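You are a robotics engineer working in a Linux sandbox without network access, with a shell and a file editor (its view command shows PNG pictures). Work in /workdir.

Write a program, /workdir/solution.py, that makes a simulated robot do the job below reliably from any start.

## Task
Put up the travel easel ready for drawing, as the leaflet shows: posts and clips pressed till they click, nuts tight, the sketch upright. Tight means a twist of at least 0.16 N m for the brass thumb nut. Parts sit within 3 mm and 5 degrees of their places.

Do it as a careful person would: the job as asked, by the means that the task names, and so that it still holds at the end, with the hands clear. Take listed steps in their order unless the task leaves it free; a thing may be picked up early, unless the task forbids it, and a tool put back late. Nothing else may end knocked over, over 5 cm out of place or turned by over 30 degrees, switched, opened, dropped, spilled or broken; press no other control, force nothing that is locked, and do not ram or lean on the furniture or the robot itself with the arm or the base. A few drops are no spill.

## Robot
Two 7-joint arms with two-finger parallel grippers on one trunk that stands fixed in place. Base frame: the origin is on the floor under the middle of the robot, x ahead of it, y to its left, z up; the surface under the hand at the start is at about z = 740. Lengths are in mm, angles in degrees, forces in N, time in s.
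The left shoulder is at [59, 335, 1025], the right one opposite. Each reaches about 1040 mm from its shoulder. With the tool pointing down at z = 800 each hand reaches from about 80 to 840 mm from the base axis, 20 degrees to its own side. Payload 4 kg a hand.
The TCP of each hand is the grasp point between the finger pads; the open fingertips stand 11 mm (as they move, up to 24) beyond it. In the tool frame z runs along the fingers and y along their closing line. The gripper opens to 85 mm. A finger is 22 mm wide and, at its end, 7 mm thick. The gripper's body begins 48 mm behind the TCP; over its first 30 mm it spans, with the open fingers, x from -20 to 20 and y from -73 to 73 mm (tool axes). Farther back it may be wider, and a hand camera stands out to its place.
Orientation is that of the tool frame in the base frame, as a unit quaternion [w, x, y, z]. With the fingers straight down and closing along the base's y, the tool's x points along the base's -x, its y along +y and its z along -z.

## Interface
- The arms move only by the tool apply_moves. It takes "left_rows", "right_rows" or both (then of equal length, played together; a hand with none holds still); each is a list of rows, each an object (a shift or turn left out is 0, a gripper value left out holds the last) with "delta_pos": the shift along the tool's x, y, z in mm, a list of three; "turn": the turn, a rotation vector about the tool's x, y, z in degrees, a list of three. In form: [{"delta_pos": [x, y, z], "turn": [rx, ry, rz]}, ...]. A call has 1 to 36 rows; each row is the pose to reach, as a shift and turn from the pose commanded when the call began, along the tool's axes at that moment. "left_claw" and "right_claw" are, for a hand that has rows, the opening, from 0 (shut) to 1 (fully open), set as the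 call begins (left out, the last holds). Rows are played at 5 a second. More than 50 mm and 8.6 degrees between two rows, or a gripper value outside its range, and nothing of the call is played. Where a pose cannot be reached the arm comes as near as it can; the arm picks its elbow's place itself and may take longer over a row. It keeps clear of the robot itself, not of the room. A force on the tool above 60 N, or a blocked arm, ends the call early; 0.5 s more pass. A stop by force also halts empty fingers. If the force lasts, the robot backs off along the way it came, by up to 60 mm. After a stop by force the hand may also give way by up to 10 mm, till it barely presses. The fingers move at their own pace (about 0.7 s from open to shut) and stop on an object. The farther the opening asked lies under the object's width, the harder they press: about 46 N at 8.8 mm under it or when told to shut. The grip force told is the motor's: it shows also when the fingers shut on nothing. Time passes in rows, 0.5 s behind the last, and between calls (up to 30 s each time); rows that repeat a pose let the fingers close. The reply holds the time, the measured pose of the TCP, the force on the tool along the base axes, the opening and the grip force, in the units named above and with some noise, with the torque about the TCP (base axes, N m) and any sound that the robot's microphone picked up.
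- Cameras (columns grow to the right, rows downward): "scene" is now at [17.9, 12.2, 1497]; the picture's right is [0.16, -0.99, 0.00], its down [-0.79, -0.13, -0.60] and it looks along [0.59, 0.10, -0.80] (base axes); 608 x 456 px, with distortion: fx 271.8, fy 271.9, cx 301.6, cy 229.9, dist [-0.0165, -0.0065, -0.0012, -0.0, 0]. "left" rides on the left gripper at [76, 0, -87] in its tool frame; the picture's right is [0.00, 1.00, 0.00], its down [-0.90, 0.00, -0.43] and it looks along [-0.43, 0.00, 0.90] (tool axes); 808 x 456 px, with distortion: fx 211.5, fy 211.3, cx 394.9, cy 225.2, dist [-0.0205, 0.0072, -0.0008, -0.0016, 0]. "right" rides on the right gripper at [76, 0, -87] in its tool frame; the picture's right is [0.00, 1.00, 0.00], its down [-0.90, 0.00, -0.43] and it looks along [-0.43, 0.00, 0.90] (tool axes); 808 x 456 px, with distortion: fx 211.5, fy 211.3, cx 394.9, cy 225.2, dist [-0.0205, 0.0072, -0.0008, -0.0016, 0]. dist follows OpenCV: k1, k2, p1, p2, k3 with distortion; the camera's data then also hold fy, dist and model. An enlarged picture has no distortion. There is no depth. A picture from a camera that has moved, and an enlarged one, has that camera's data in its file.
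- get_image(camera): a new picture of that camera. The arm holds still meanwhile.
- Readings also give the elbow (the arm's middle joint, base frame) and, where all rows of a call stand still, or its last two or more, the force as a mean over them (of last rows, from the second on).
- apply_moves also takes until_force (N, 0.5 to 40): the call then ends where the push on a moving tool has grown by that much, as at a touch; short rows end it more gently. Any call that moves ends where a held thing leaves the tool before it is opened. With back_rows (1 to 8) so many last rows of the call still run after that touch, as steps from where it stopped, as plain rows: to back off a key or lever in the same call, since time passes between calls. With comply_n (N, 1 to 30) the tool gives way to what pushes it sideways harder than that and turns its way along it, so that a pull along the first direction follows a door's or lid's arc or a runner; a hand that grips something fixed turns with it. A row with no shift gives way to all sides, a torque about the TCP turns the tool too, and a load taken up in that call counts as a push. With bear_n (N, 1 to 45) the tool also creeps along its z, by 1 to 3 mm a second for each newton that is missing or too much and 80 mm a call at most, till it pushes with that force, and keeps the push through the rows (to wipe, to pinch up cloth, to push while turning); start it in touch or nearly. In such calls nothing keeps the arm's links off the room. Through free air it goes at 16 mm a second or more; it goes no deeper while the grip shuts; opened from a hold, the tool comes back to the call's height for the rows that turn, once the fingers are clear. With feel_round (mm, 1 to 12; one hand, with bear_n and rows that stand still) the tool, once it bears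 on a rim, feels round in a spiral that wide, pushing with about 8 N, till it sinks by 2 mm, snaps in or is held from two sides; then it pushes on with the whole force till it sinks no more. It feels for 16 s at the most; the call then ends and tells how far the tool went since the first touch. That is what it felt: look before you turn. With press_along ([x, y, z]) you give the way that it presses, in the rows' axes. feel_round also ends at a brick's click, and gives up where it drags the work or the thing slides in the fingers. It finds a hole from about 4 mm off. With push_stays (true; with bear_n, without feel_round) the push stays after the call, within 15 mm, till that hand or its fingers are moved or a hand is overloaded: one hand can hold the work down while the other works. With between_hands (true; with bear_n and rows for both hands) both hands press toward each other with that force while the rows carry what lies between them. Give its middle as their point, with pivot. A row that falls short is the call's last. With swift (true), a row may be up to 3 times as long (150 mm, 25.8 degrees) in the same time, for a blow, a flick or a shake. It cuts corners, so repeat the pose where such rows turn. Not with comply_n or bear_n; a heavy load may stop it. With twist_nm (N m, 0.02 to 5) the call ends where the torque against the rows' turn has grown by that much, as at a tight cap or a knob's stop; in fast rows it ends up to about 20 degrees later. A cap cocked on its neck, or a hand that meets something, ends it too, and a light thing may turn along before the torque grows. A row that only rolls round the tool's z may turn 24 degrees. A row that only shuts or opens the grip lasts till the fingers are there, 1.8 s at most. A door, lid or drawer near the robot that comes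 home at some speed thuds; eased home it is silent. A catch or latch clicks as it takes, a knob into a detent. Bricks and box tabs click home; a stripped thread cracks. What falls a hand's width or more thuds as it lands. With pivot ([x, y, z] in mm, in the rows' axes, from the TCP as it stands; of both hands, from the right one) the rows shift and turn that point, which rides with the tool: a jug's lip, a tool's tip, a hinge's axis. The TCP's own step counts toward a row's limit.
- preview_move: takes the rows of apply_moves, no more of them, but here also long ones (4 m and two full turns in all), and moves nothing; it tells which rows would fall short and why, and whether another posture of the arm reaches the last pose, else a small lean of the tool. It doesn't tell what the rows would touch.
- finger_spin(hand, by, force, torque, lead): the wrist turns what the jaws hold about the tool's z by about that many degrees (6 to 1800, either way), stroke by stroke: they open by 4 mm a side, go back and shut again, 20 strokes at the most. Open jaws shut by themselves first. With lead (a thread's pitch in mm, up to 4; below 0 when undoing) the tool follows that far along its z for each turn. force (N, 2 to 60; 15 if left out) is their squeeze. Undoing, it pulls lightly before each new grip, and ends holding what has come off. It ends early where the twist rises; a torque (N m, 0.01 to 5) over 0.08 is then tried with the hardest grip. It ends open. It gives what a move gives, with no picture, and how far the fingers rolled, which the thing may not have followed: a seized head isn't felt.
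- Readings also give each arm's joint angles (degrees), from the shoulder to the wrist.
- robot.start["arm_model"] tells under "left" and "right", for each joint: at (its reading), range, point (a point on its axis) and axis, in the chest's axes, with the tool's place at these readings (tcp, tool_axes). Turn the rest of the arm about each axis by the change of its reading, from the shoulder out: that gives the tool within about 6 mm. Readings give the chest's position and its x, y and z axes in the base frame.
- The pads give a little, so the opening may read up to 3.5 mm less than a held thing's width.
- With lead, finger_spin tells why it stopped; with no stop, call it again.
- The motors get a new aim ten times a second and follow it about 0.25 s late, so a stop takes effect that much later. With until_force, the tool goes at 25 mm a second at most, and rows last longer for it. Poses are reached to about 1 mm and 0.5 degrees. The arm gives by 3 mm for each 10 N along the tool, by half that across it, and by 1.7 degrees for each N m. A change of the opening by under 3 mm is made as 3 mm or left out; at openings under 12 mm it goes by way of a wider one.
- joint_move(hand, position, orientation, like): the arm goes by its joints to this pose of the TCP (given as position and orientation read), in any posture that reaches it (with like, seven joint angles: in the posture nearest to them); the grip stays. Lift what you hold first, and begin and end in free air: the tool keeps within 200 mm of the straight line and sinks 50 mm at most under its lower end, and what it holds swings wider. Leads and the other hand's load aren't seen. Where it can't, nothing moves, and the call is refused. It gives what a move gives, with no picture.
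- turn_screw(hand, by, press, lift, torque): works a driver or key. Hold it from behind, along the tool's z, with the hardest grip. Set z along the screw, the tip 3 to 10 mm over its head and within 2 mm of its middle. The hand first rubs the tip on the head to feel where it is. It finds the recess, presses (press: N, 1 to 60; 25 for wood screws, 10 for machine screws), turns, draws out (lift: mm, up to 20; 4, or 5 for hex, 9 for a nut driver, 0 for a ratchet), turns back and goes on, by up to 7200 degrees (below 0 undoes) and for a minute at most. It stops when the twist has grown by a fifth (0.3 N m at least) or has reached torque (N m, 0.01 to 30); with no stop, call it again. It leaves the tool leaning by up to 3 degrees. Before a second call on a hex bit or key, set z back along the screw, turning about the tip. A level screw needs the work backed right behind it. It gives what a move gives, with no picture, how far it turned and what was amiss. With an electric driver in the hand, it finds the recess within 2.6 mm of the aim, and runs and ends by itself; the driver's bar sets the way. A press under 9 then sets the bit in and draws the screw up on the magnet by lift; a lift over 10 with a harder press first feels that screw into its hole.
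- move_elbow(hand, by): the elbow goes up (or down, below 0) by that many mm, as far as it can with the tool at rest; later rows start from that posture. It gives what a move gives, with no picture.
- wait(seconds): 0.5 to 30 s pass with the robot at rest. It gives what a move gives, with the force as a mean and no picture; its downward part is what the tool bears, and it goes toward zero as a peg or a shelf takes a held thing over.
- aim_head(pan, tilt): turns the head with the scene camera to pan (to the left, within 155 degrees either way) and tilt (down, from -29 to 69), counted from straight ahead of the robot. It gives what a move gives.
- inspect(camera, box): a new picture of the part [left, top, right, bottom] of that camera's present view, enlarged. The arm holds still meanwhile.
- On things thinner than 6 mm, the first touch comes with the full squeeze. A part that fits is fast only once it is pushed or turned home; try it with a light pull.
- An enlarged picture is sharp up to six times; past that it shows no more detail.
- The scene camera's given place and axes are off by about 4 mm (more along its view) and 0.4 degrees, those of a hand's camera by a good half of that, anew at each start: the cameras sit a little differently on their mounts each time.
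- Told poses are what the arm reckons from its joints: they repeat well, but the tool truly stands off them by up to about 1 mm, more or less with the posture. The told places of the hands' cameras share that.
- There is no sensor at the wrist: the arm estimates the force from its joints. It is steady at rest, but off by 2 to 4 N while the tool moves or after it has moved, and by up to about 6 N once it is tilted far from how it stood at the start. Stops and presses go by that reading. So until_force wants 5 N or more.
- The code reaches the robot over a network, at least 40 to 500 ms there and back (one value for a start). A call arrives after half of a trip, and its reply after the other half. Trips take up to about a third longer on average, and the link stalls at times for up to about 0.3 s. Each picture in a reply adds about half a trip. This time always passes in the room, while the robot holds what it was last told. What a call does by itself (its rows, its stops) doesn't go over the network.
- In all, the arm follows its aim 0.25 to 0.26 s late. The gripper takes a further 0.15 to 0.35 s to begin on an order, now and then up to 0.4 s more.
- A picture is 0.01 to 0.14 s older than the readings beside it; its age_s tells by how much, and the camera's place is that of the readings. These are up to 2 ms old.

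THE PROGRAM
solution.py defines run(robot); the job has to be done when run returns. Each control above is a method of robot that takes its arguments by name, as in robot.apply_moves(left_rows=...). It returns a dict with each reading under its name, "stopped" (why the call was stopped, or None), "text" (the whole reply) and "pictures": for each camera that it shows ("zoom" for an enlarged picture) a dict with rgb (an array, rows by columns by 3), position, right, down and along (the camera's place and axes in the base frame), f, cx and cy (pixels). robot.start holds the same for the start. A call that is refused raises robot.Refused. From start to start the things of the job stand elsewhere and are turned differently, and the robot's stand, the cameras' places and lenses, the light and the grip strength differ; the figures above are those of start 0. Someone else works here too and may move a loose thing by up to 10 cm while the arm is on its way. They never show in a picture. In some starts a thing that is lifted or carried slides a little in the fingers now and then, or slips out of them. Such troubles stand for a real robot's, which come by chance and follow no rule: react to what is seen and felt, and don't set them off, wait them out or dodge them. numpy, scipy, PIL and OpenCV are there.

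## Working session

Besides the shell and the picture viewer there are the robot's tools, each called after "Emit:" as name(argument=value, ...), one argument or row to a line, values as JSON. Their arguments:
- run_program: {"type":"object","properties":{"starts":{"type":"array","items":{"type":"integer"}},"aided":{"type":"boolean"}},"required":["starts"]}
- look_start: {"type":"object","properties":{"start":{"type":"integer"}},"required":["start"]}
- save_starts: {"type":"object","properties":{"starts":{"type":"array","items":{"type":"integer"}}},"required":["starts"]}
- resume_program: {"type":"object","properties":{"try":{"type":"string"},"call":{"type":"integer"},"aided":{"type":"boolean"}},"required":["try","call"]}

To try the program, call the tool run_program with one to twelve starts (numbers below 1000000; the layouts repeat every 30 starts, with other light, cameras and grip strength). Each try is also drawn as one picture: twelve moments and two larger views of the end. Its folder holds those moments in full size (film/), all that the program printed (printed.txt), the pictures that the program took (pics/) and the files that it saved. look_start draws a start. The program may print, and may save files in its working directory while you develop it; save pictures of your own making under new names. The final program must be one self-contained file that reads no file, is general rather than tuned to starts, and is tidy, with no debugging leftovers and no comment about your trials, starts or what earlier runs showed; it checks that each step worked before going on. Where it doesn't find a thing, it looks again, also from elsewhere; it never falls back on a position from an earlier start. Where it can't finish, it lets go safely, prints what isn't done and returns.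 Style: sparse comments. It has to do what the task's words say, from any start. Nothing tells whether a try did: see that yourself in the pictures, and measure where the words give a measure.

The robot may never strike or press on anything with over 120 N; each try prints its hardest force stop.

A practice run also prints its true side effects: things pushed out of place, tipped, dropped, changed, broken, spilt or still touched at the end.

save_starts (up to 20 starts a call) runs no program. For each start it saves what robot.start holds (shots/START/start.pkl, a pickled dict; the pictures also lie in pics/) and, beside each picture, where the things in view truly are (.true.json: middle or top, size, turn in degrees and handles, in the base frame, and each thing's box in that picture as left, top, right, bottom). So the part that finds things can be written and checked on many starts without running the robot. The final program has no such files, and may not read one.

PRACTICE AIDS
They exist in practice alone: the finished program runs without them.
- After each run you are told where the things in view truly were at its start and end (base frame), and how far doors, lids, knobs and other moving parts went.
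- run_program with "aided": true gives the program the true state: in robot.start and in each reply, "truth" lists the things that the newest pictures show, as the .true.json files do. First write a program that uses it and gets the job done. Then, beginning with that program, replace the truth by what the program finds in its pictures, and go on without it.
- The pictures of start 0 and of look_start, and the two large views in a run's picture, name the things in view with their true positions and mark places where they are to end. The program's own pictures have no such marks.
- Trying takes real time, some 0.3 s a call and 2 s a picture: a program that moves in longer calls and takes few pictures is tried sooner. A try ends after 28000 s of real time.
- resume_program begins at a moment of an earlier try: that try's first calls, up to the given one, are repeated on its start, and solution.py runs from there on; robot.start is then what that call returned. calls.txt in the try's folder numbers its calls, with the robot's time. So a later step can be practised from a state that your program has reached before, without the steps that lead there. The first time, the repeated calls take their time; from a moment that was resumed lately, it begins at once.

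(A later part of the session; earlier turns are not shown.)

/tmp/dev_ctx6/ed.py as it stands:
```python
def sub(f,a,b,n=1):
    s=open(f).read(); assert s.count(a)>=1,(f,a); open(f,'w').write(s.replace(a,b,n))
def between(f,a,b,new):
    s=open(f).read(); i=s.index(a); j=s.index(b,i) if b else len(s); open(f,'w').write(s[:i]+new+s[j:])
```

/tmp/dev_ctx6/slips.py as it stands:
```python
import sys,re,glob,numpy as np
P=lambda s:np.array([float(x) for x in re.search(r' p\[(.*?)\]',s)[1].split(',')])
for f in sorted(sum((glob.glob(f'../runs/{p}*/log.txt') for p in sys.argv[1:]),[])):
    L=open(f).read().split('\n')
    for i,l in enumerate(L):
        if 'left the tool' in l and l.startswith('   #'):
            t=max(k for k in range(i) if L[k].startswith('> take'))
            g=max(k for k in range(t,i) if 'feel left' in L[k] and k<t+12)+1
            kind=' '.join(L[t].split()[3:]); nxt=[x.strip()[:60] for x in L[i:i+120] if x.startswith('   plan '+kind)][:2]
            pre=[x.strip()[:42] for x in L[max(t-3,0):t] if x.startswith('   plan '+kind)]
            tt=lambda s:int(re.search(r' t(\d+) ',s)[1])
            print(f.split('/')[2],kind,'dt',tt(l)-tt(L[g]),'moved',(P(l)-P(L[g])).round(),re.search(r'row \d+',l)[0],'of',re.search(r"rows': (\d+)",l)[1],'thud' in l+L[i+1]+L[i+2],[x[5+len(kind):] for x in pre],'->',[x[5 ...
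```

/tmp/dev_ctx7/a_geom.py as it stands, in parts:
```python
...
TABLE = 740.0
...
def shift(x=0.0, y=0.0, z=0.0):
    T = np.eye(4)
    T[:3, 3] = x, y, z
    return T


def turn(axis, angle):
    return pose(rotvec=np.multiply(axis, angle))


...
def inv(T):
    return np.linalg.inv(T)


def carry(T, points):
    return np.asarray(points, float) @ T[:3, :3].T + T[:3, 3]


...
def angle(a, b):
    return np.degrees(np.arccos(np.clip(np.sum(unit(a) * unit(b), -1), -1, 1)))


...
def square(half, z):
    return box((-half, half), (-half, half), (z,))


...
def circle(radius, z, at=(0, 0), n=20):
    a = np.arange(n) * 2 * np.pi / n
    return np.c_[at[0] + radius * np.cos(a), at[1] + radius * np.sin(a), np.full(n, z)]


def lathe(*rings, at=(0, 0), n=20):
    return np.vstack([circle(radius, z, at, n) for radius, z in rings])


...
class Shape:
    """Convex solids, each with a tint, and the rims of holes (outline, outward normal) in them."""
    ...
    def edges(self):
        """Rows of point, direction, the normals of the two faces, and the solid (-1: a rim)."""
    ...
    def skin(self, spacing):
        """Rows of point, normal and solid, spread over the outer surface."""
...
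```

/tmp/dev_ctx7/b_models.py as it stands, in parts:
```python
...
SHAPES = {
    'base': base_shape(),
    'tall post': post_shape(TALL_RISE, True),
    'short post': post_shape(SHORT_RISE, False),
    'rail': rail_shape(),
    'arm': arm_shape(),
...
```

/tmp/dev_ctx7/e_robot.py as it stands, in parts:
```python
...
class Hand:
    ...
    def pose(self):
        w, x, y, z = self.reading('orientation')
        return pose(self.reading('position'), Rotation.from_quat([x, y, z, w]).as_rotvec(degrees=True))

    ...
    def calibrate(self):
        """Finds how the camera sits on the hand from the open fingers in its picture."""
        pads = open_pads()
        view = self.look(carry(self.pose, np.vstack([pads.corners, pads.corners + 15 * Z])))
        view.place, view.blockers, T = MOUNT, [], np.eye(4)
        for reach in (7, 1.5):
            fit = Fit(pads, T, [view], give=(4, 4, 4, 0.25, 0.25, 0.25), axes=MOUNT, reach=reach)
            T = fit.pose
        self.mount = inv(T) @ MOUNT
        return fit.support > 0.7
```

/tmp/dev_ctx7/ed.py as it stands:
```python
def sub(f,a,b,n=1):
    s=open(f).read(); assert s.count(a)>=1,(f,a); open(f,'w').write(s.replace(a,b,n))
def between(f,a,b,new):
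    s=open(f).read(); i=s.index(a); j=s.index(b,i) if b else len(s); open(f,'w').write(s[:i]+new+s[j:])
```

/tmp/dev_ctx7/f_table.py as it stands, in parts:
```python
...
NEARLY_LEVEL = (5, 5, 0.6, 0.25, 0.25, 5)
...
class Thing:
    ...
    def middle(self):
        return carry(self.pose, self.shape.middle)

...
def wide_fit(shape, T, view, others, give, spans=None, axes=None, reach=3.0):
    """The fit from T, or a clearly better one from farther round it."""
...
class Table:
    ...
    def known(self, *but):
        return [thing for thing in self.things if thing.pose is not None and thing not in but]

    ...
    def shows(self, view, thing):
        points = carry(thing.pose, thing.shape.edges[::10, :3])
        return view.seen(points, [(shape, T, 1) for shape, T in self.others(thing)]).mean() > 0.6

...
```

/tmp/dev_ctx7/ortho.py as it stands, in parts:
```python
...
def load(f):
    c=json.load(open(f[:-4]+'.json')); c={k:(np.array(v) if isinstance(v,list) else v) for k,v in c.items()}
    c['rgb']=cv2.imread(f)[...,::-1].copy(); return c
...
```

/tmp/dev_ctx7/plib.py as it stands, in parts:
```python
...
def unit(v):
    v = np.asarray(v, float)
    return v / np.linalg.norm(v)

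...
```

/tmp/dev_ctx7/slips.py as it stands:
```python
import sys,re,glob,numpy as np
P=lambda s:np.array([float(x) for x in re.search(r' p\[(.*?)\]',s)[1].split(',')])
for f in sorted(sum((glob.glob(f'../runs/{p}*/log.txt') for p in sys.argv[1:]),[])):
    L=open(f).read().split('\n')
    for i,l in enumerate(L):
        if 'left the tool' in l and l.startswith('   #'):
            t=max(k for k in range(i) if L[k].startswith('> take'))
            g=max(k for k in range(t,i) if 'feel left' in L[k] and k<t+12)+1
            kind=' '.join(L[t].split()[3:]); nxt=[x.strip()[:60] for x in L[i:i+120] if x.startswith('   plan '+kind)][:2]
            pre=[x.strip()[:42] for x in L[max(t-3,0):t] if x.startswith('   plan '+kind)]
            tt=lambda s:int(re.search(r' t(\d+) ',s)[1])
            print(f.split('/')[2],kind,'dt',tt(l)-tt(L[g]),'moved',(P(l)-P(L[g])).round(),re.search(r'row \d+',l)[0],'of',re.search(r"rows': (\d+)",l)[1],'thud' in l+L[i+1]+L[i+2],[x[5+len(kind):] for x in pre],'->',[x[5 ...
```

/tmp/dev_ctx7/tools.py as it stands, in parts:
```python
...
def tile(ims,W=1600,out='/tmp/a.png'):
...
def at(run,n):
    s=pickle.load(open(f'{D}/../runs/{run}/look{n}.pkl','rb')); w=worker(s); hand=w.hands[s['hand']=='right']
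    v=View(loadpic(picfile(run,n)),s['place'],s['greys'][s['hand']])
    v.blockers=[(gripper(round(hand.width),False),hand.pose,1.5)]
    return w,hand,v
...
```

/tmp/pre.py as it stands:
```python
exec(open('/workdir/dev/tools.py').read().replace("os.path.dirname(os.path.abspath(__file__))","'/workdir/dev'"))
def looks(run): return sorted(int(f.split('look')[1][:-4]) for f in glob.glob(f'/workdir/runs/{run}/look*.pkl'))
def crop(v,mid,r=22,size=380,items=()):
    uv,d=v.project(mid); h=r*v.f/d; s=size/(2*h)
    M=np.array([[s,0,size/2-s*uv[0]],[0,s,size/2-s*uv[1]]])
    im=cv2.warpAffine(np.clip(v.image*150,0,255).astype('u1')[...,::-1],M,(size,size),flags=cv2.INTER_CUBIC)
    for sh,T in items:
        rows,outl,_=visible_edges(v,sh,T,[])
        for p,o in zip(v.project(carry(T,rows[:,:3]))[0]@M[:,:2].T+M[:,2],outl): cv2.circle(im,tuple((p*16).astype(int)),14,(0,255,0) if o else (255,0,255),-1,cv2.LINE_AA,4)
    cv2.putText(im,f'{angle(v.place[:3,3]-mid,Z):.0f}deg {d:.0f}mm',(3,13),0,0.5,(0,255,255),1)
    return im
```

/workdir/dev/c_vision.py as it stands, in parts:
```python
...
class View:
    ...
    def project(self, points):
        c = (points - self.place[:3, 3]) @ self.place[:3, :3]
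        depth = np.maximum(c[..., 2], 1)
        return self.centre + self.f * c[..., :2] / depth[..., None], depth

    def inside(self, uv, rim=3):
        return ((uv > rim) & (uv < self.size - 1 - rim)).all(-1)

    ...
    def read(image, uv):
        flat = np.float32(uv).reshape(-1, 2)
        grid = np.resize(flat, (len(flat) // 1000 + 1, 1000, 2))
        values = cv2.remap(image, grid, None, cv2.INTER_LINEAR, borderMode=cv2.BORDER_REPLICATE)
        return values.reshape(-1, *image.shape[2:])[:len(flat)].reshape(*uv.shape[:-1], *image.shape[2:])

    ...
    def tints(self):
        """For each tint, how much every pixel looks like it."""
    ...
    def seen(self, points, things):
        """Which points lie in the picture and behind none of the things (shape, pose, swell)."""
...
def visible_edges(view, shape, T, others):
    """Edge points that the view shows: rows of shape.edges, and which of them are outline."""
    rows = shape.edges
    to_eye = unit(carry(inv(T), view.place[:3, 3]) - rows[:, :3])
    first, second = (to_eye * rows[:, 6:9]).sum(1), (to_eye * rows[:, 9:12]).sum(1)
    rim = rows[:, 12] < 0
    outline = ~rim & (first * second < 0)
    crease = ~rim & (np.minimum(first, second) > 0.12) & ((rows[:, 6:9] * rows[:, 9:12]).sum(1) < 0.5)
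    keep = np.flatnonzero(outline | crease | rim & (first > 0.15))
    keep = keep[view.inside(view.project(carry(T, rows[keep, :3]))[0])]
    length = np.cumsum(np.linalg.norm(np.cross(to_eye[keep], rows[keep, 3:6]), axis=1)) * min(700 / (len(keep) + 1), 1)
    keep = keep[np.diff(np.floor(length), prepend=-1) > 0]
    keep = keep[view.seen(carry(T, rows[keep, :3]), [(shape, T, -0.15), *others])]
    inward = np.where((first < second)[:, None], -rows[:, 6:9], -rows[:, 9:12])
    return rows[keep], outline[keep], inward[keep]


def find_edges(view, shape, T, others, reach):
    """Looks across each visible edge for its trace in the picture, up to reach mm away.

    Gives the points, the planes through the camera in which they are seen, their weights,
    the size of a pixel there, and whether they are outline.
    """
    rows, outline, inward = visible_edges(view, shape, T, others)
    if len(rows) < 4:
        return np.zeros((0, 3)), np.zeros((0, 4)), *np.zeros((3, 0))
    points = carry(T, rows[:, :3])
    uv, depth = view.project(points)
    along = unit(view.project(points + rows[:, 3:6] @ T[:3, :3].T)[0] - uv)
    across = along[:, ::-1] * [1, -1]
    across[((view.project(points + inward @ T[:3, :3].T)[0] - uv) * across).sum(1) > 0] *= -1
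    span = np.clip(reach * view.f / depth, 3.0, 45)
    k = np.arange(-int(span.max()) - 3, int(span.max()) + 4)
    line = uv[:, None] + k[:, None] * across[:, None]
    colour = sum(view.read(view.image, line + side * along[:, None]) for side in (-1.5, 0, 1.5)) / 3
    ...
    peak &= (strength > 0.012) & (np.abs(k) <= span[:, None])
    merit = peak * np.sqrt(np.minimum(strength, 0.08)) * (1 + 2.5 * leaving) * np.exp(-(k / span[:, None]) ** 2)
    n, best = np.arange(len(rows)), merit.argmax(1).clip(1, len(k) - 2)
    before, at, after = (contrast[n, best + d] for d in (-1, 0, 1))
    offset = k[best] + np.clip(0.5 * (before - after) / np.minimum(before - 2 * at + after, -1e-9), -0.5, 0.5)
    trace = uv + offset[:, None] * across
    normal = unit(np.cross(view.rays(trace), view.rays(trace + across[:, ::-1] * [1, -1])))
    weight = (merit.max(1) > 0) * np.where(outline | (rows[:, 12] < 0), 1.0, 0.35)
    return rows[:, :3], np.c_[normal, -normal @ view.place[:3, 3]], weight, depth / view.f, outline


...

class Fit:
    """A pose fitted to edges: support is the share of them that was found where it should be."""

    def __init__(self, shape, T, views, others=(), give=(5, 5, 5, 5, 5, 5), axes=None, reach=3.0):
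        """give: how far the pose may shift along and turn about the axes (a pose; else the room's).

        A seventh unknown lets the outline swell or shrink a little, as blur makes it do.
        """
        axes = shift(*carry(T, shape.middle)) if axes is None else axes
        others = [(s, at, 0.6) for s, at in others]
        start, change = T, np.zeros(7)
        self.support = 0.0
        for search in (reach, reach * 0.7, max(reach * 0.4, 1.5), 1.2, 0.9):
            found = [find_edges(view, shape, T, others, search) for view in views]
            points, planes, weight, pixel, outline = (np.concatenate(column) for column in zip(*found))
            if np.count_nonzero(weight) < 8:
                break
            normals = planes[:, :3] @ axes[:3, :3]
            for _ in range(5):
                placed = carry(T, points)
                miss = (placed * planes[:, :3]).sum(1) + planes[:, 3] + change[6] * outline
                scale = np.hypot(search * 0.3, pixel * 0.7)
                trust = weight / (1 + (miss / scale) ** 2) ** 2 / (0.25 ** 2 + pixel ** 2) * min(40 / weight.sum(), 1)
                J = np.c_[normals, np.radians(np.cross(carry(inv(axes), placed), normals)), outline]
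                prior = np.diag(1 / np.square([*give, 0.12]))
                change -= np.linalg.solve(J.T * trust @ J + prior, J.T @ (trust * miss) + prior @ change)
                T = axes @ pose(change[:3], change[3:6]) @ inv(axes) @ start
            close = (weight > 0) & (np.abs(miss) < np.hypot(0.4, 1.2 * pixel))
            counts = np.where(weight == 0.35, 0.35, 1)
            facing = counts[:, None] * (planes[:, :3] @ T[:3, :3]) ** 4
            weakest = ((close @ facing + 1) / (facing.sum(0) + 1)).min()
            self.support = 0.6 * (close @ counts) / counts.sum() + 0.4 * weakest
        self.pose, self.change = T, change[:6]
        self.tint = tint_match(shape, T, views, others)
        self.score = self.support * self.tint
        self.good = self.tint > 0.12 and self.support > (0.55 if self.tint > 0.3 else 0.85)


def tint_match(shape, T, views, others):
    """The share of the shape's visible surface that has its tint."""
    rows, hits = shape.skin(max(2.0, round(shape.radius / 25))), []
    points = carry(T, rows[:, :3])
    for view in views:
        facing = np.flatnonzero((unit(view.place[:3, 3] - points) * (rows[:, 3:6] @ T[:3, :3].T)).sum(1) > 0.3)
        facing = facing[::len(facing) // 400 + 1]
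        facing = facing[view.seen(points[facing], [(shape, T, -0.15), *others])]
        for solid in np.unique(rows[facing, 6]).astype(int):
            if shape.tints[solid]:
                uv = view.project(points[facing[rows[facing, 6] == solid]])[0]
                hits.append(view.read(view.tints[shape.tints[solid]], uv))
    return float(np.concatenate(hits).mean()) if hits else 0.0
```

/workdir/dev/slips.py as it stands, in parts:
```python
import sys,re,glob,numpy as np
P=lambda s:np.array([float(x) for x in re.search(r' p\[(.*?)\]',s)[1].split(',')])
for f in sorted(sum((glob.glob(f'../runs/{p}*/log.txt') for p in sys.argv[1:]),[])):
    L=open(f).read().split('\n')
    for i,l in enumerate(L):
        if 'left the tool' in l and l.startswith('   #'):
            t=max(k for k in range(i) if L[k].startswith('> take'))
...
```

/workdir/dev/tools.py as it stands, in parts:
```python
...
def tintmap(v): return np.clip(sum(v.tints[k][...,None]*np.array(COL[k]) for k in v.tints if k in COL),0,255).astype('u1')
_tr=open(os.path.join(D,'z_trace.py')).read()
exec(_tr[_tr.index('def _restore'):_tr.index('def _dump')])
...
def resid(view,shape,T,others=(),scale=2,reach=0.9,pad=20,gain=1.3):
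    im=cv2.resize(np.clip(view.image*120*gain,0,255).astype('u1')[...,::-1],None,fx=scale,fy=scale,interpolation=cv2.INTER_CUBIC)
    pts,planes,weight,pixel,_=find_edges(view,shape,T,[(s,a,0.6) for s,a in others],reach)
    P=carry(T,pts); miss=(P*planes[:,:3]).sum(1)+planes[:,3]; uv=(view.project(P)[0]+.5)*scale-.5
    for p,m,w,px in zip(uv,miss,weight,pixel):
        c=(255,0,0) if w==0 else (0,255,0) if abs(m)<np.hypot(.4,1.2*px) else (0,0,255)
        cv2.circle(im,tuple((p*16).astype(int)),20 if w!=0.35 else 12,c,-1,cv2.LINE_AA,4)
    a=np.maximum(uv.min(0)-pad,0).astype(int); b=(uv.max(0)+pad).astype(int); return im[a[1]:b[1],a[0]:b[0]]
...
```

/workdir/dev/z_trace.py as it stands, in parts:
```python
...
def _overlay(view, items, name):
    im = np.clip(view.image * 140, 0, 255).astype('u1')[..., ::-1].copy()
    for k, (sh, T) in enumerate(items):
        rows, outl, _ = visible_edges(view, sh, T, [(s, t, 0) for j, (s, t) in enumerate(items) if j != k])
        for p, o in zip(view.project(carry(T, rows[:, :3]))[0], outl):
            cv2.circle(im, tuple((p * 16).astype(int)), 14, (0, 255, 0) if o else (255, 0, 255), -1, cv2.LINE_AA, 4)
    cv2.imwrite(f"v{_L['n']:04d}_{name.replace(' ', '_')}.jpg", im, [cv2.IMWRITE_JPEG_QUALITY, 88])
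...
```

View /tmp/a.png

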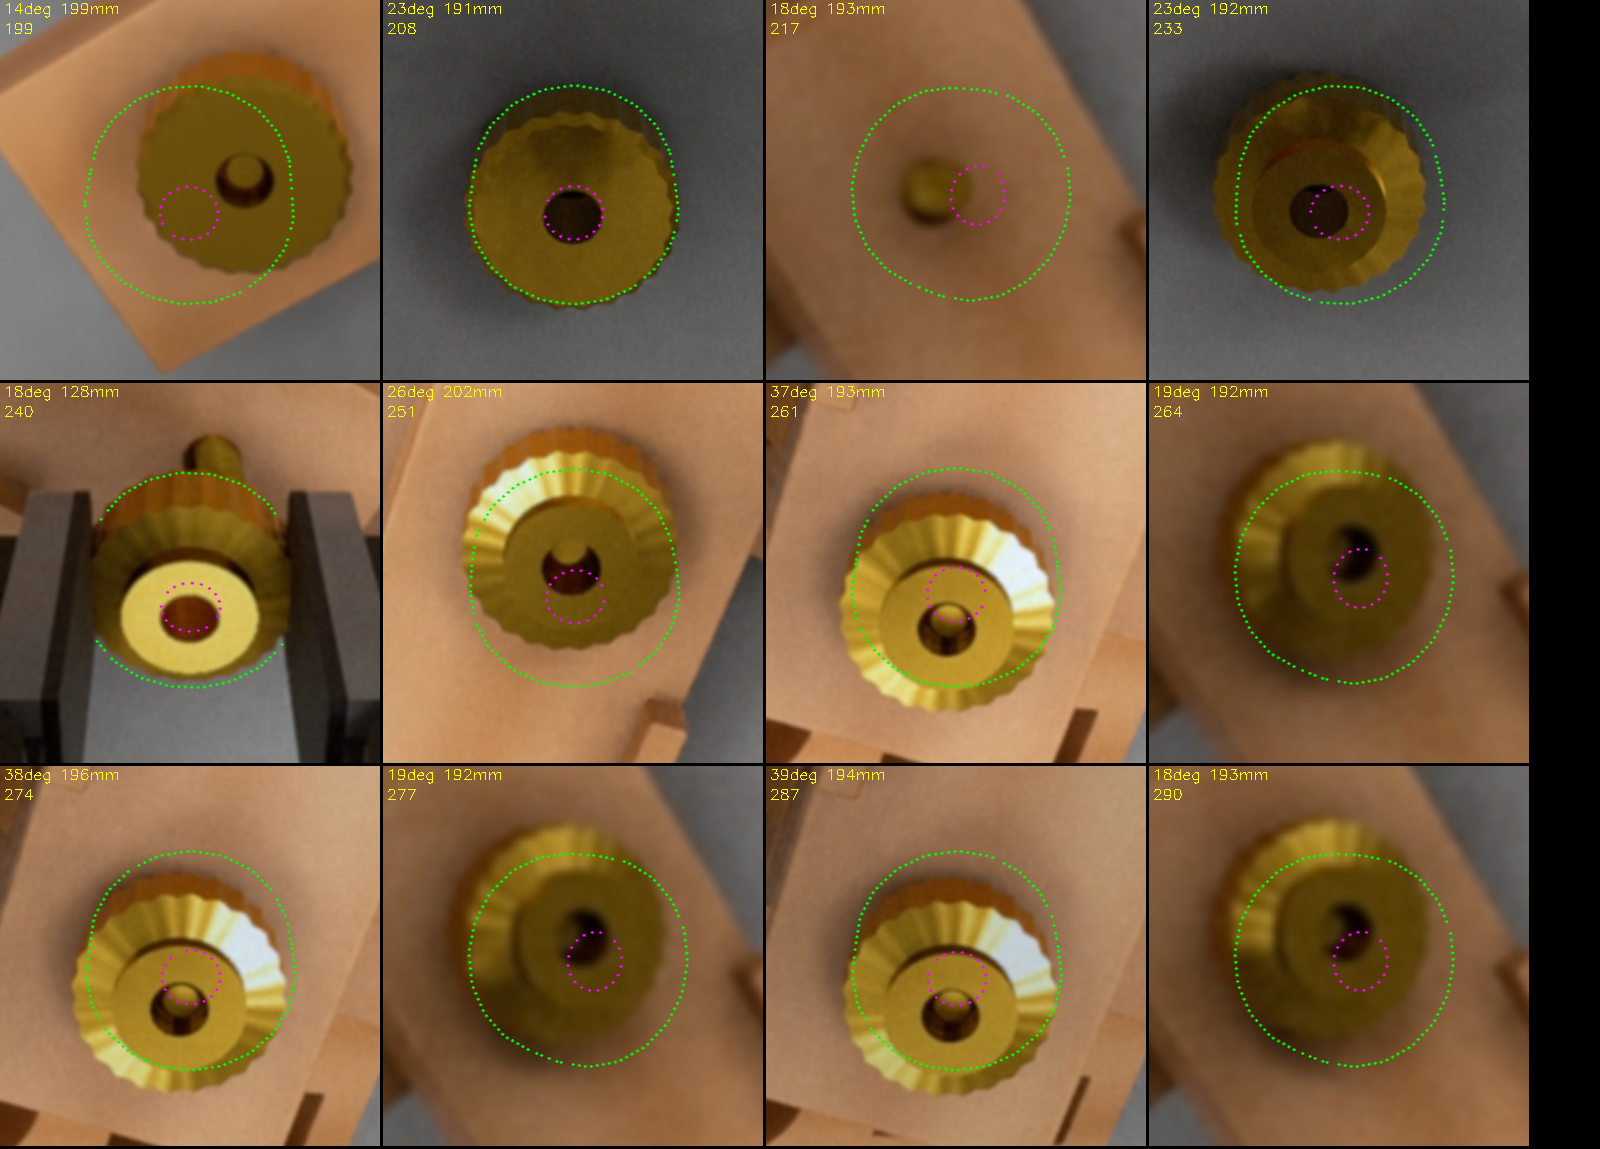

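```bash
cd /workdir/dev; python - <<'E'
from ed import *
sub('c_vision.py','''    """Edge points that the view shows: rows of shape.edges, and which of them are outline."""''',
'''    """Rows of shape.edges that the view shows, which are outline, their inward side and their spacing."""''')
sub('c_vision.py','''    length = np.cumsum(np.linalg.norm(np.cross(to_eye[keep], rows[keep, 3:6]), axis=1)) * min(700 / (len(keep) + 1), 1)
''','''    thinning = max((len(keep) + 1) / 700, 1)
    length = np.cumsum(np.linalg.norm(np.cross(to_eye[keep], rows[keep, 3:6]), axis=1)) / thinning
''')
sub('c_vision.py','''    return rows[keep], outline[keep], inward[keep]
''','''    return rows[keep], outline[keep], inward[keep], shape.step * thinning
''')
sub('c_vision.py','''    the size of a pixel there, and whether they are outline.
    """
    rows, outline, inward = visible_edges(view, shape, T, others)
    if len(rows) < 4:
        return np.zeros((0, 3)), np.zeros((0, 4)), *np.zeros((3, 0))
''','''    the size of a pixel there, whether they are outline, and their spacing.
    """
    rows, outline, inward, spacing = visible_edges(view, shape, T, others)
    if len(rows) < 4:
        return np.zeros((0, 3)), np.zeros((0, 4)), *np.zeros((3, 0)), 0
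''')
sub('c_vision.py','weight, depth / view.f, outline\n','weight, depth / view.f, outline, spacing\n')
between('c_vision.py','class Fit:','def tint_match','''class Fit:
    """A pose fitted to edges.

    Support is the share of them that was found where it should be. Evidence is their length,
    less half of those that were missed: it tells between quite different poses of one part.
    """

    def __init__(self, shape, T, view, others=(), give=(5, 5, 5, 5, 5, 5), axes=None, reach=3.0):
        """give: how far the pose may shift along and turn about the axes (a pose; else the room's).

        A seventh unknown lets the outline swell or shrink a little, as blur makes it do.
        """
        axes = shift(*carry(T, shape.middle)) if axes is None else axes
        others = [(s, at, 0.6) for s, at in others]
        start, change = T, np.zeros(7)
        self.support = self.evidence = 0.0
        for search in (reach, reach * 0.7, max(reach * 0.4, 1.5), 1.2, 0.9):
            points, planes, weight, pixel, outline, spacing = find_edges(view, shape, T, others, search)
            if np.count_nonzero(weight) < 8:
                break
            normals = planes[:, :3] @ axes[:3, :3]
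            for _ in range(5):
                placed = carry(T, points)
                miss = (placed * planes[:, :3]).sum(1) + planes[:, 3] + change[6] * outline
                scale = np.hypot(search * 0.3, pixel * 0.7)
                trust = weight / (1 + (miss / scale) ** 2) ** 2 / (0.25 ** 2 + pixel ** 2) * min(40 / weight.sum(), 1)
                J = np.c_[normals, np.radians(np.cross(carry(inv(axes), placed), normals)), outline]
                prior = np.diag(1 / np.square([*give, 0.12]))
                change -= np.linalg.solve(J.T * trust @ J + prior, J.T @ (trust * miss) + prior @ change)
                T = axes @ pose(change[:3], change[3:6]) @ inv(axes) @ start
            close = (weight > 0) & (np.abs(miss) < np.hypot(0.4, 1.2 * pixel))
            counts = np.where(weight == 0.35, 0.35, 1)
            facing = counts[:, None] * (planes[:, :3] @ T[:3, :3]) ** 4
            weakest = ((close @ facing + 1) / (facing.sum(0) + 1)).min()
            self.support = 0.6 * (close @ counts) / counts.sum() + 0.4 * weakest
            self.evidence = spacing * (1.5 * close - 0.5).sum()
        self.pose, self.change = T, change[:6]
        self.tint = tint_match(shape, T, view, others)
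        self.score = self.support * self.tint
        self.good = self.tint > 0.12 and self.support > (0.55 if self.tint > 0.3 else 0.85)


''')
between('c_vision.py','def tint_match',None,'''def tint_match(shape, T, view, others):
    """The share of the shape's visible surface that has its tint."""
    rows = shape.skin(max(2.0, round(shape.radius / 25)))
    points = carry(T, rows[:, :3])
    facing = np.flatnonzero((unit(view.place[:3, 3] - points) * (rows[:, 3:6] @ T[:3, :3].T)).sum(1) > 0.3)
    facing = facing[::len(facing) // 400 + 1]
    facing = facing[view.seen(points[facing], [(shape, T, -0.15), *others])]
    hits = [view.read(view.tints[shape.tints[solid]], view.project(points[facing[rows[facing, 6] == solid]])[0])
            for solid in np.unique(rows[facing, 6]).astype(int) if shape.tints[solid]]
    return float(np.concatenate(hits).mean()) if hits else 0.0
''')
import re
for f in ('e_robot.py','f_table.py','h_job.py','i_steps.py'):
    s=open(f).read(); s=s.replace(', [view], ',', view, '); open(f,'w').write(s)
for f in ('tools.py','z_trace.py'):
    s=open(f).read(); s=s.replace('rows,outl,_=','rows,outl,*_=').replace('rows, outl, _ =','rows, outl, *_ =').replace('weight,pixel,_=','weight,pixel,*_='); open(f,'w').write(s)
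E
sed -i 's/rows,outl,_=/rows,outl,*_=/' /tmp/pre.py; grep -n "\[view\]" [a-j]_*.py; cat > /tmp/q.py <<'E'
exec(open('/tmp/pre.py').read())
def nut(z1,z2,R=11.9,r=7.5,ch=0.0):
    return Shape([(lathe((r,z1),(R,z2),(R,13-ch),(R-ch,13)),'brass'),(lathe((r,0),(r,z1)),'brass')],[(circle(3.3, 0), -Z), (circle(3.3, 13), Z)], step=0.8)
cases=[]
flip=shift(z=13)@turn(X,180)
for n in (233,240,251,261,274,287):
    w,h,v=at('024_start48',n)
    if h.thing: T=h.pose@h.held; o=[]
    else: t=min([t for t in w.table.known() if t.kind=='nut'],key=lambda t:np.linalg.norm(v.project(t.middle)[0]-v.size/2)); T=t.pose
    f=wide_fit(nut(2.5,5.5),T@flip,v,[],(3,3,1,2,2,0.1),(6,6,0,0,0,0),T@shift(z=6.5)); cases.append((v,f.pose)); print(n,f.support,f.evidence)
for z1 in (2,2.5,3,3.5):
    print(z1,[round(sum(Fit(nut(z1,z2),T,v,[],(3,3,1,2,2,0.1),T,1.5).evidence for v,T in cases)) for z2 in (4.5,5,5.5,6,6.5,7)])
sh=nut(3,5.5)
tile([crop(v,carry(T,sh.middle),17,500,items=[(sh,Fit(sh,T,v,[],(3,3,1,2,2,0.1),T,1.5).pose)]) for v,T in cases])
E
python /tmp/q.py
```

```text
233 0.9353174042479581 130.8
240 0.9893347059712977 112.4
251 0.8700278738642697 120.0
261 0.7950312862195121 101.60000000000001
274 0.7200040948750787 84.80000000000001
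287 0.8287791455985785 110.4
2 [921, 758, 703, 581, 515, 496]
2.5 [928, 914, 701, 583, 520, 502]
3 [931, 917, 842, 580, 526, 502]
3.5 [930, 914, 839, 689, 526, 504]
```

View /tmp/a.png

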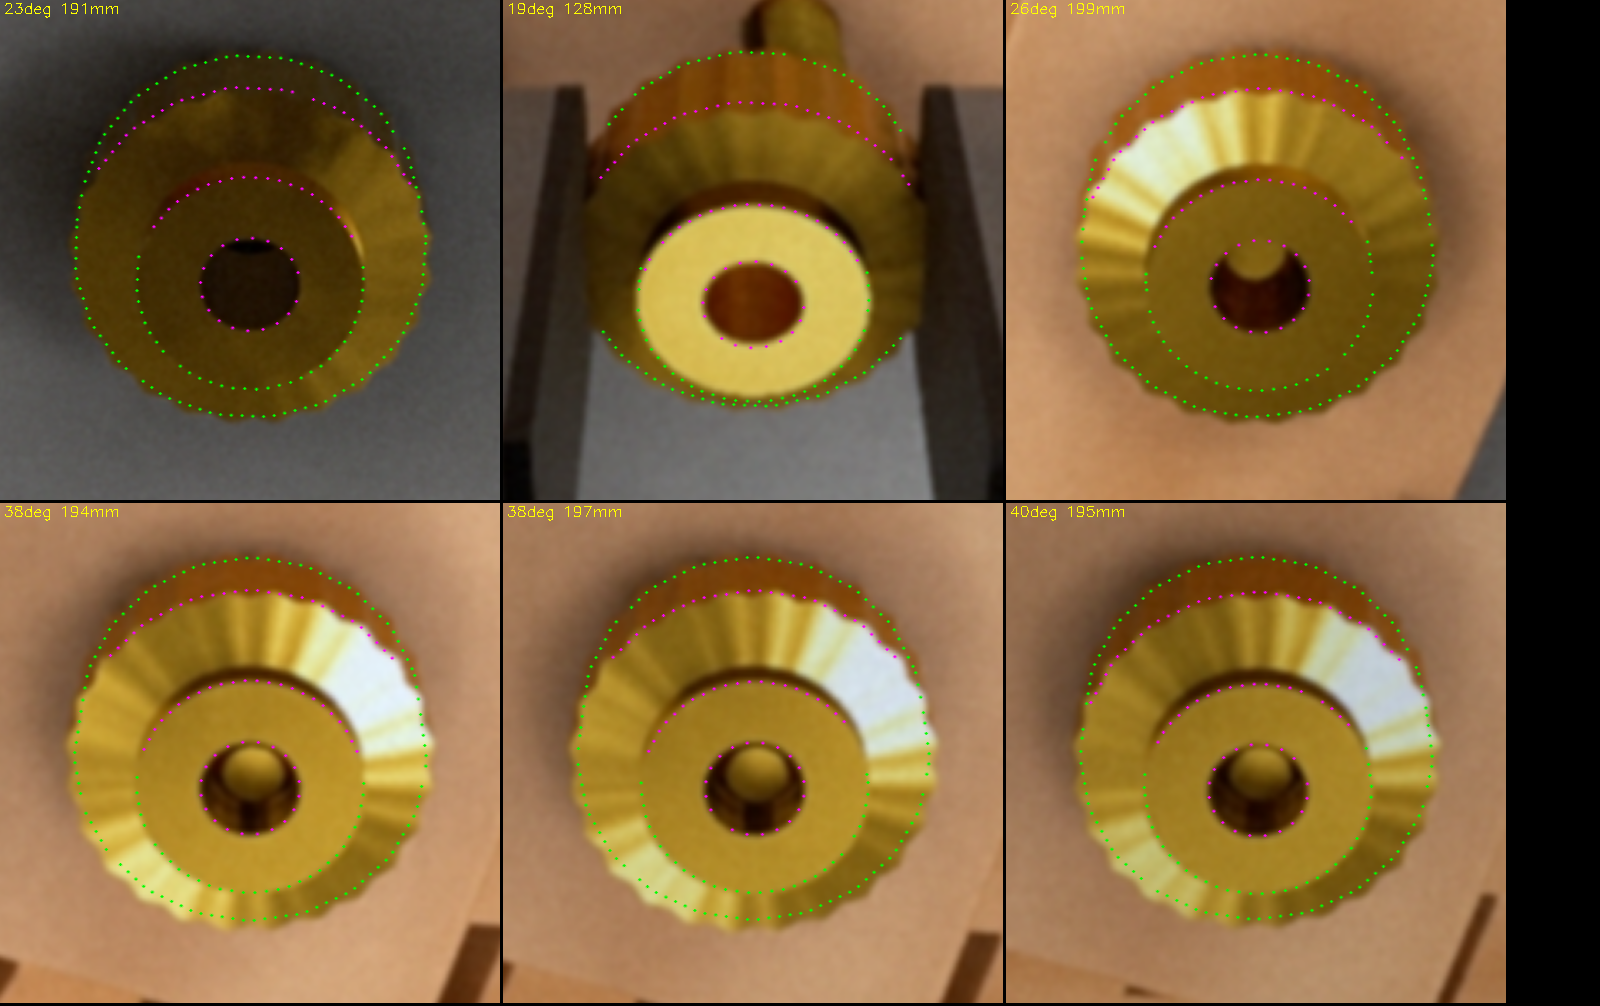

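```bash
cd /workdir/dev; python - <<'E'
from ed import *
between('b_models.py',"    'nut': Shape(","    'board'","""    'nut': Shape([(lathe((7.5, 3), (11.9, 5), (11.9, 13)), 'brass'), (lathe((7.5, 0), (7.5, 3)), 'brass')],
                 [(circle(3.3, 0), -Z), (circle(3.3, 13), Z)], step=0.8),
""")
E
cat > /tmp/q.py <<'E'
exec(open('/tmp/pre.py').read())
sh=SHAPES['nut']
print([r[2,:3].round(2) for r in sh.rests])
for run in sorted(glob.glob('/workdir/runs/02[345]*')):
  run=os.path.basename(run); out=[]
  for n in looks(run):
    s=pickle.load(open(f'/workdir/runs/{run}/look{n}.pkl','rb'))
    c=[T for k,T,l,*_ in s['things'] if k=='nut' and T is not None and l and np.linalg.norm(T[:3,3]-s['place'][:3,3])<400 and angle(T[:3,3]-s['place'][:3,3],s['place'][:3,2])<35]
    if not c or n>300: continue
    w,h,v=at(run,n)
    for t in w.table.known():
        if t.kind=='nut' and t.lying and w.table.shows(v,t) and v.f/v.project(t.middle)[1]>0.8:
            o=w.table.others(t); T=shift(*t.middle[:2],TABLE)
            up=wide_fit(sh,T,v,o,NEARLY_LEVEL,(12,12,0,0,0,0))
            if not up.good: continue
            dn=Fit(sh,up.pose@shift(z=13)@turn(X,180),v,o,NEARLY_LEVEL)
            out.append(f'{n}:{v.f/v.project(t.middle)[1]:.1f} {up.evidence:.0f}/{dn.evidence:.0f}'+('*' if dn.evidence>up.evidence else ''))
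  print(run,'  '.join(out),flush=True)
E
python /tmp/q.py
```

```text
[array([-0.99, -0.16,  0.  ]), array([-0.89,  0.45,  0.  ]), array([-0.45,  0.89,  0.  ]), array([0.71, 0.71, 0.  ]), array([0.16, 0.99, 0.  ]), array([-0.71, -0.71,  0.  ]), array([0.99, 0.16, 0.  ]), array([ 0.89, -0.45,  0.  ]), array([ 0.,  0., -1.]), array([ 0.16, -0.99,  0.  ]), array([0.67, 0.34, 0.66]), array([0.34, 0.67, 0.66]), array([ 0.12, -0.75,  0.66]), array([-0.34, -0.67,  0.66]), array([-0.75, -0.12,  0.66]), array([-0.12,  0.75,  0.66]), array([ 0.53, -0.53,  0.66]), array([ 0.75, -0.12,  0.66]), array([0., 0., 1.]), array([-0.53,  0.53,  0.66])]
023_start10 35:1.4 97/82  202:1.5 105/76  240:6.2 110/67  263:6.4 98/74  280:6.3 114/56
023_start3 20:1.1 109/72  38:1.4 113/80  38:1.3 79/60  72:1.9 72/6  159:1.9 48/72*  166:0.9 110/95  171:1.1 104/81  194:6.3 111/65  217:6.3 112/66
023_start4 67:1.0 88/91*  254:6.2 111/68  292:1.4 68/46  300:6.2 116/73
023_start5 52:1.1 64/52  89:2.3 112/12  237:1.2 118/26  244:1.7 116/101  277:6.2 113/58
023_start55 19:1.1 82/59  38:1.5 41/44*  136:2.5 71/19  143:2.5 86/24  153:0.9 90/72  153:0.9 124/33  158:1.3 90/64  158:1.1 125/23  228:1.0 89/84  233:1.1 81/66  236:6.3 112/62  254:6.3 110/60
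023_start6 19:1.2 98/76  133:4.1 74/24  211:6.2 104/70  234:6.3 114/65
023_start7 31:1.3 98/77  37:1.0 93/66  37:1.0 122/105  47:2.3 78/4  65:3.8 84/61  228:6.3 109/69  246:6.2 111/60
023_start8 30:1.3 78/72  36:1.1 120/98  36:1.1 76/52  160:1.5 69/16  212:6.2 110/62  237:6.2 113/68
024_start12 37:1.1 109/82  37:1.0 78/47  95:4.0 62/8  102:4.8 90/19  102:5.3 85/28  250:6.2 113/62  274:6.3 111/64
024_start13 22:1.2 50/30  30:1.0 99/89  43:2.2 105/9  43:2.3 73/18  185:1.2 103/13  185:1.5 126/8  192:2.5 106/70  246:6.2 108/54  269:6.2 112/72
024_start14 18:1.2 78/49  28:1.4 98/78  28:1.2 111/100  44:3.4 107/78  71:1.7 80/-12  79:2.7 74/1  175:2.0 80/56  182:1.1 76/54  204:1.0 56/50  226:6.2 106/76  244:6.2 111/77
024_start16 31:1.1 46/48*  34:1.1 69/46  85:3.2 105/86  93:3.7 82/30  135:1.1 127/31  167:1.4 103/12  228:6.2 114/62  253:6.2 111/66
024_start17 35:1.0 102/70  35:1.0 80/74  172:1.5 110/99  208:6.3 108/66  241:1.1 64/47  248:6.3 108/64
024_start20 19:1.2 122/86  19:1.1 72/59  32:1.2 118/24  159:4.3 25/12  237:1.9 74/30  240:1.9 73/28  262:1.4 53/50  268:2.1 95/66  274:2.0 114/95
024_start21 20:1.1 77/59  36:1.1 75/48  136:2.1 91/37  143:2.2 92/32  212:1.2 108/79  219:6.2 108/58  243:6.2 106/65
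024_start48 21:1.2 99/90  29:1.2 102/14  29:1.3 98/75  35:1.4 87/55  35:1.3 115/92  59:3.3 113/83  135:1.3 96/26  150:1.8 67/-20  162:1.1 121/27  181:6.2 109/70  208:6.2 111/74  230:1.1 74/114*  233:6.3 113/138*
025_start22 57:1.5 50/47  93:2.3 66/14  263:6.2 112/61  296:6.2 115/62
025_start23 19:1.0 123/102  19:1.1 122/93  100:3.5 73/30  113:4.0 65/7  121:4.3 117/70  129:1.5 84/33  143:1.0 66/29  192:0.9 74/56  197:1.1 112/78  207:1.1 123/109  212:1.3 122/104  218:6.3 112/53  237:6.5 104/76  255:6.3 114/76
025_start26 20:1.2 40/61*  28:1.0 107/84  60:1.2 54/48  160:1.8 96/54  160:2.3 81/12  212:1.3 98/25  215:1.4 72/21  234:1.4 67/3  234:1.5 102/6  277:6.1 108/79  296:6.3 110/54
025_start28 26:1.4 98/67  26:1.3 82/74  32:1.1 119/86  35:4.8 111/47  54:4.6 114/84  149:1.7 82/-14  152:1.6 82/-16  188:6.2 106/69  206:6.2 113/70  228:6.2 106/71
025_start29 28:1.2 73/49  28:1.3 97/84  44:1.0 136/104  219:6.2 107/74  252:1.4 97/82  258:6.3 107/64
025_start37 31:1.3 60/58  31:1.3 98/83  37:1.0 89/66  37:1.0 111/96  46:2.4 80/10  63:3.9 75/63  237:6.2 117/55  256:6.2 107/65
025_start57 18:1.1 113/86  43:2.2 89/7  90:3.1 107/90  97:3.6 95/28  165:0.9 118/107  170:1.1 119/99  177:1.0 100/29  195:6.2 108/77  217:6.4 96/72  231:6.2 117/64
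025_start85 20:1.1 87/68  166:2.5 56/21  173:2.5 85/19  183:0.9 89/72  183:0.9 120/98  188:1.3 87/66  188:1.1 123/22  209:1.3 103/12  252:1.4 81/43  271:1.4 77/43  291:1.4 77/48
```

```bash
cd /workdir/dev; python slips.py 01 02 | cut -c1-110; ls ../runs | sed 's/_.*//' | uniq -c | tail -12 | tr '\n' ' '
```

```text
018_start1 nut dt 2 moved [-0.  0. 35.] row 5 of 5 False [' at [426. -85. 740.] cost 0.2 0.1s'] -> []
022_start19 bottle dt 2 moved [-1.  1. 35.] row 5 of 5 False [' at [624. -85. 740.] cost 0.3 0'] -> [' at [620
023_start10 arm dt 2 moved [ 0.  1. 34.] row 4 of 5 False [' at [ 526. -202.  740.] cost 2.0 0'] -> [' at [ 52
023_start10 eraser dt 4 moved [-78. 116. 101.] row 8 of 18 True [' at [ 714. -341.  740.] cost 0.'] -> [' at [
023_start5 eraser dt 13 moved [ 96. 115.  19.] row 7 of 14 False [' at [ 345. -128.  740.] cost 0.'] -> []
023_start7 clip dt 4 moved [ -0.  -0. 195.] row 5 of 21 False [' at [ 665. -256.  750.] cost 0.2 '] -> [' at [
024_start12 pad dt 4 moved [ -0.  -0. 173.] row 4 of 18 False [' at [662. 513. 746.] cost 0.2 0.0s'] -> []
024_start14 board dt 1 moved [-0.  0. 35.] row 5 of 5 False [' at [548. 577. 746.] cost 1.6 0.'] -> [' at [547
024_start16 ledge dt 3 moved [ -0.  -2. 144.] row 4 of 18 False [' at [496. 341. 740.] cost 0.9 0.'] -> [' at 
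024_start16 pad dt 2 moved [ 0.  0. 35.] row 5 of 5 False [' at [512. 459. 746.] cost 0.4 0.0s'] -> [' at [511
024_start20 short post dt 4 moved [-91. 176.  80.] row 8 of 19 False [' at [ 679. -507.  750.] cos'] -> [' at 
024_start20 arm dt 3 moved [  3.  10. 123.] row 4 of 10 False [' at [ 580. -139.  740.] cost 1.1 0'] -> [' at 
      1 014       1 015       1 016       1 017       1 018       1 019       4 020       4 021       4 022       8 023       8 024       8 025 Traceback (most recent call last):
  File "/workdir/dev/slips.py", line 8, in <module>
    g=max(k for k in range(t,i) if 'feel left' in L[k] and k<t+12)+1
      ~~~^^^^^^^^^^^^^^^^^^^^^^^^^^^^^^^^^^^^^^^^^^^^^^^^^^^^^^^^^
ValueError: max() iterable argument is empty
```

```bash
cd /workdir/dev; cat > /tmp/q.py <<'E'
exec(open('/tmp/pre.py').read())
ims=[]
for run in ('025_start22','025_start28','025_start57'):
  for n in looks(run):
    s=pickle.load(open(f'/workdir/runs/{run}/look{n}.pkl','rb'))
    for k,T,*_ in s['things']:
        if k in('cradle','rack') and T is not None and np.linalg.norm(T[:3,3]-s['place'][:3,3])<330 and angle(T[:3,3]-s['place'][:3,3],s['place'][:3,2])<40:
            w,h,v=at(run,n); t=[x for x in w.table.things if x.kind==k][0]
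            if v.inside(v.project(t.middle)[0]) and (k=='cradle' and n>400 or k=='rack' and n>250):
                ims.append(crop(v,t.middle,70 if k=='cradle' else 110,520,[(t.shape,t.pose)])); cv2.putText(ims[-1],f'{run} {n}',(3,33),0,0.5,(0,255,255),1)
print(len(ims)); tile(ims[:9])
E
python /tmp/q.py
```

```text
14
```

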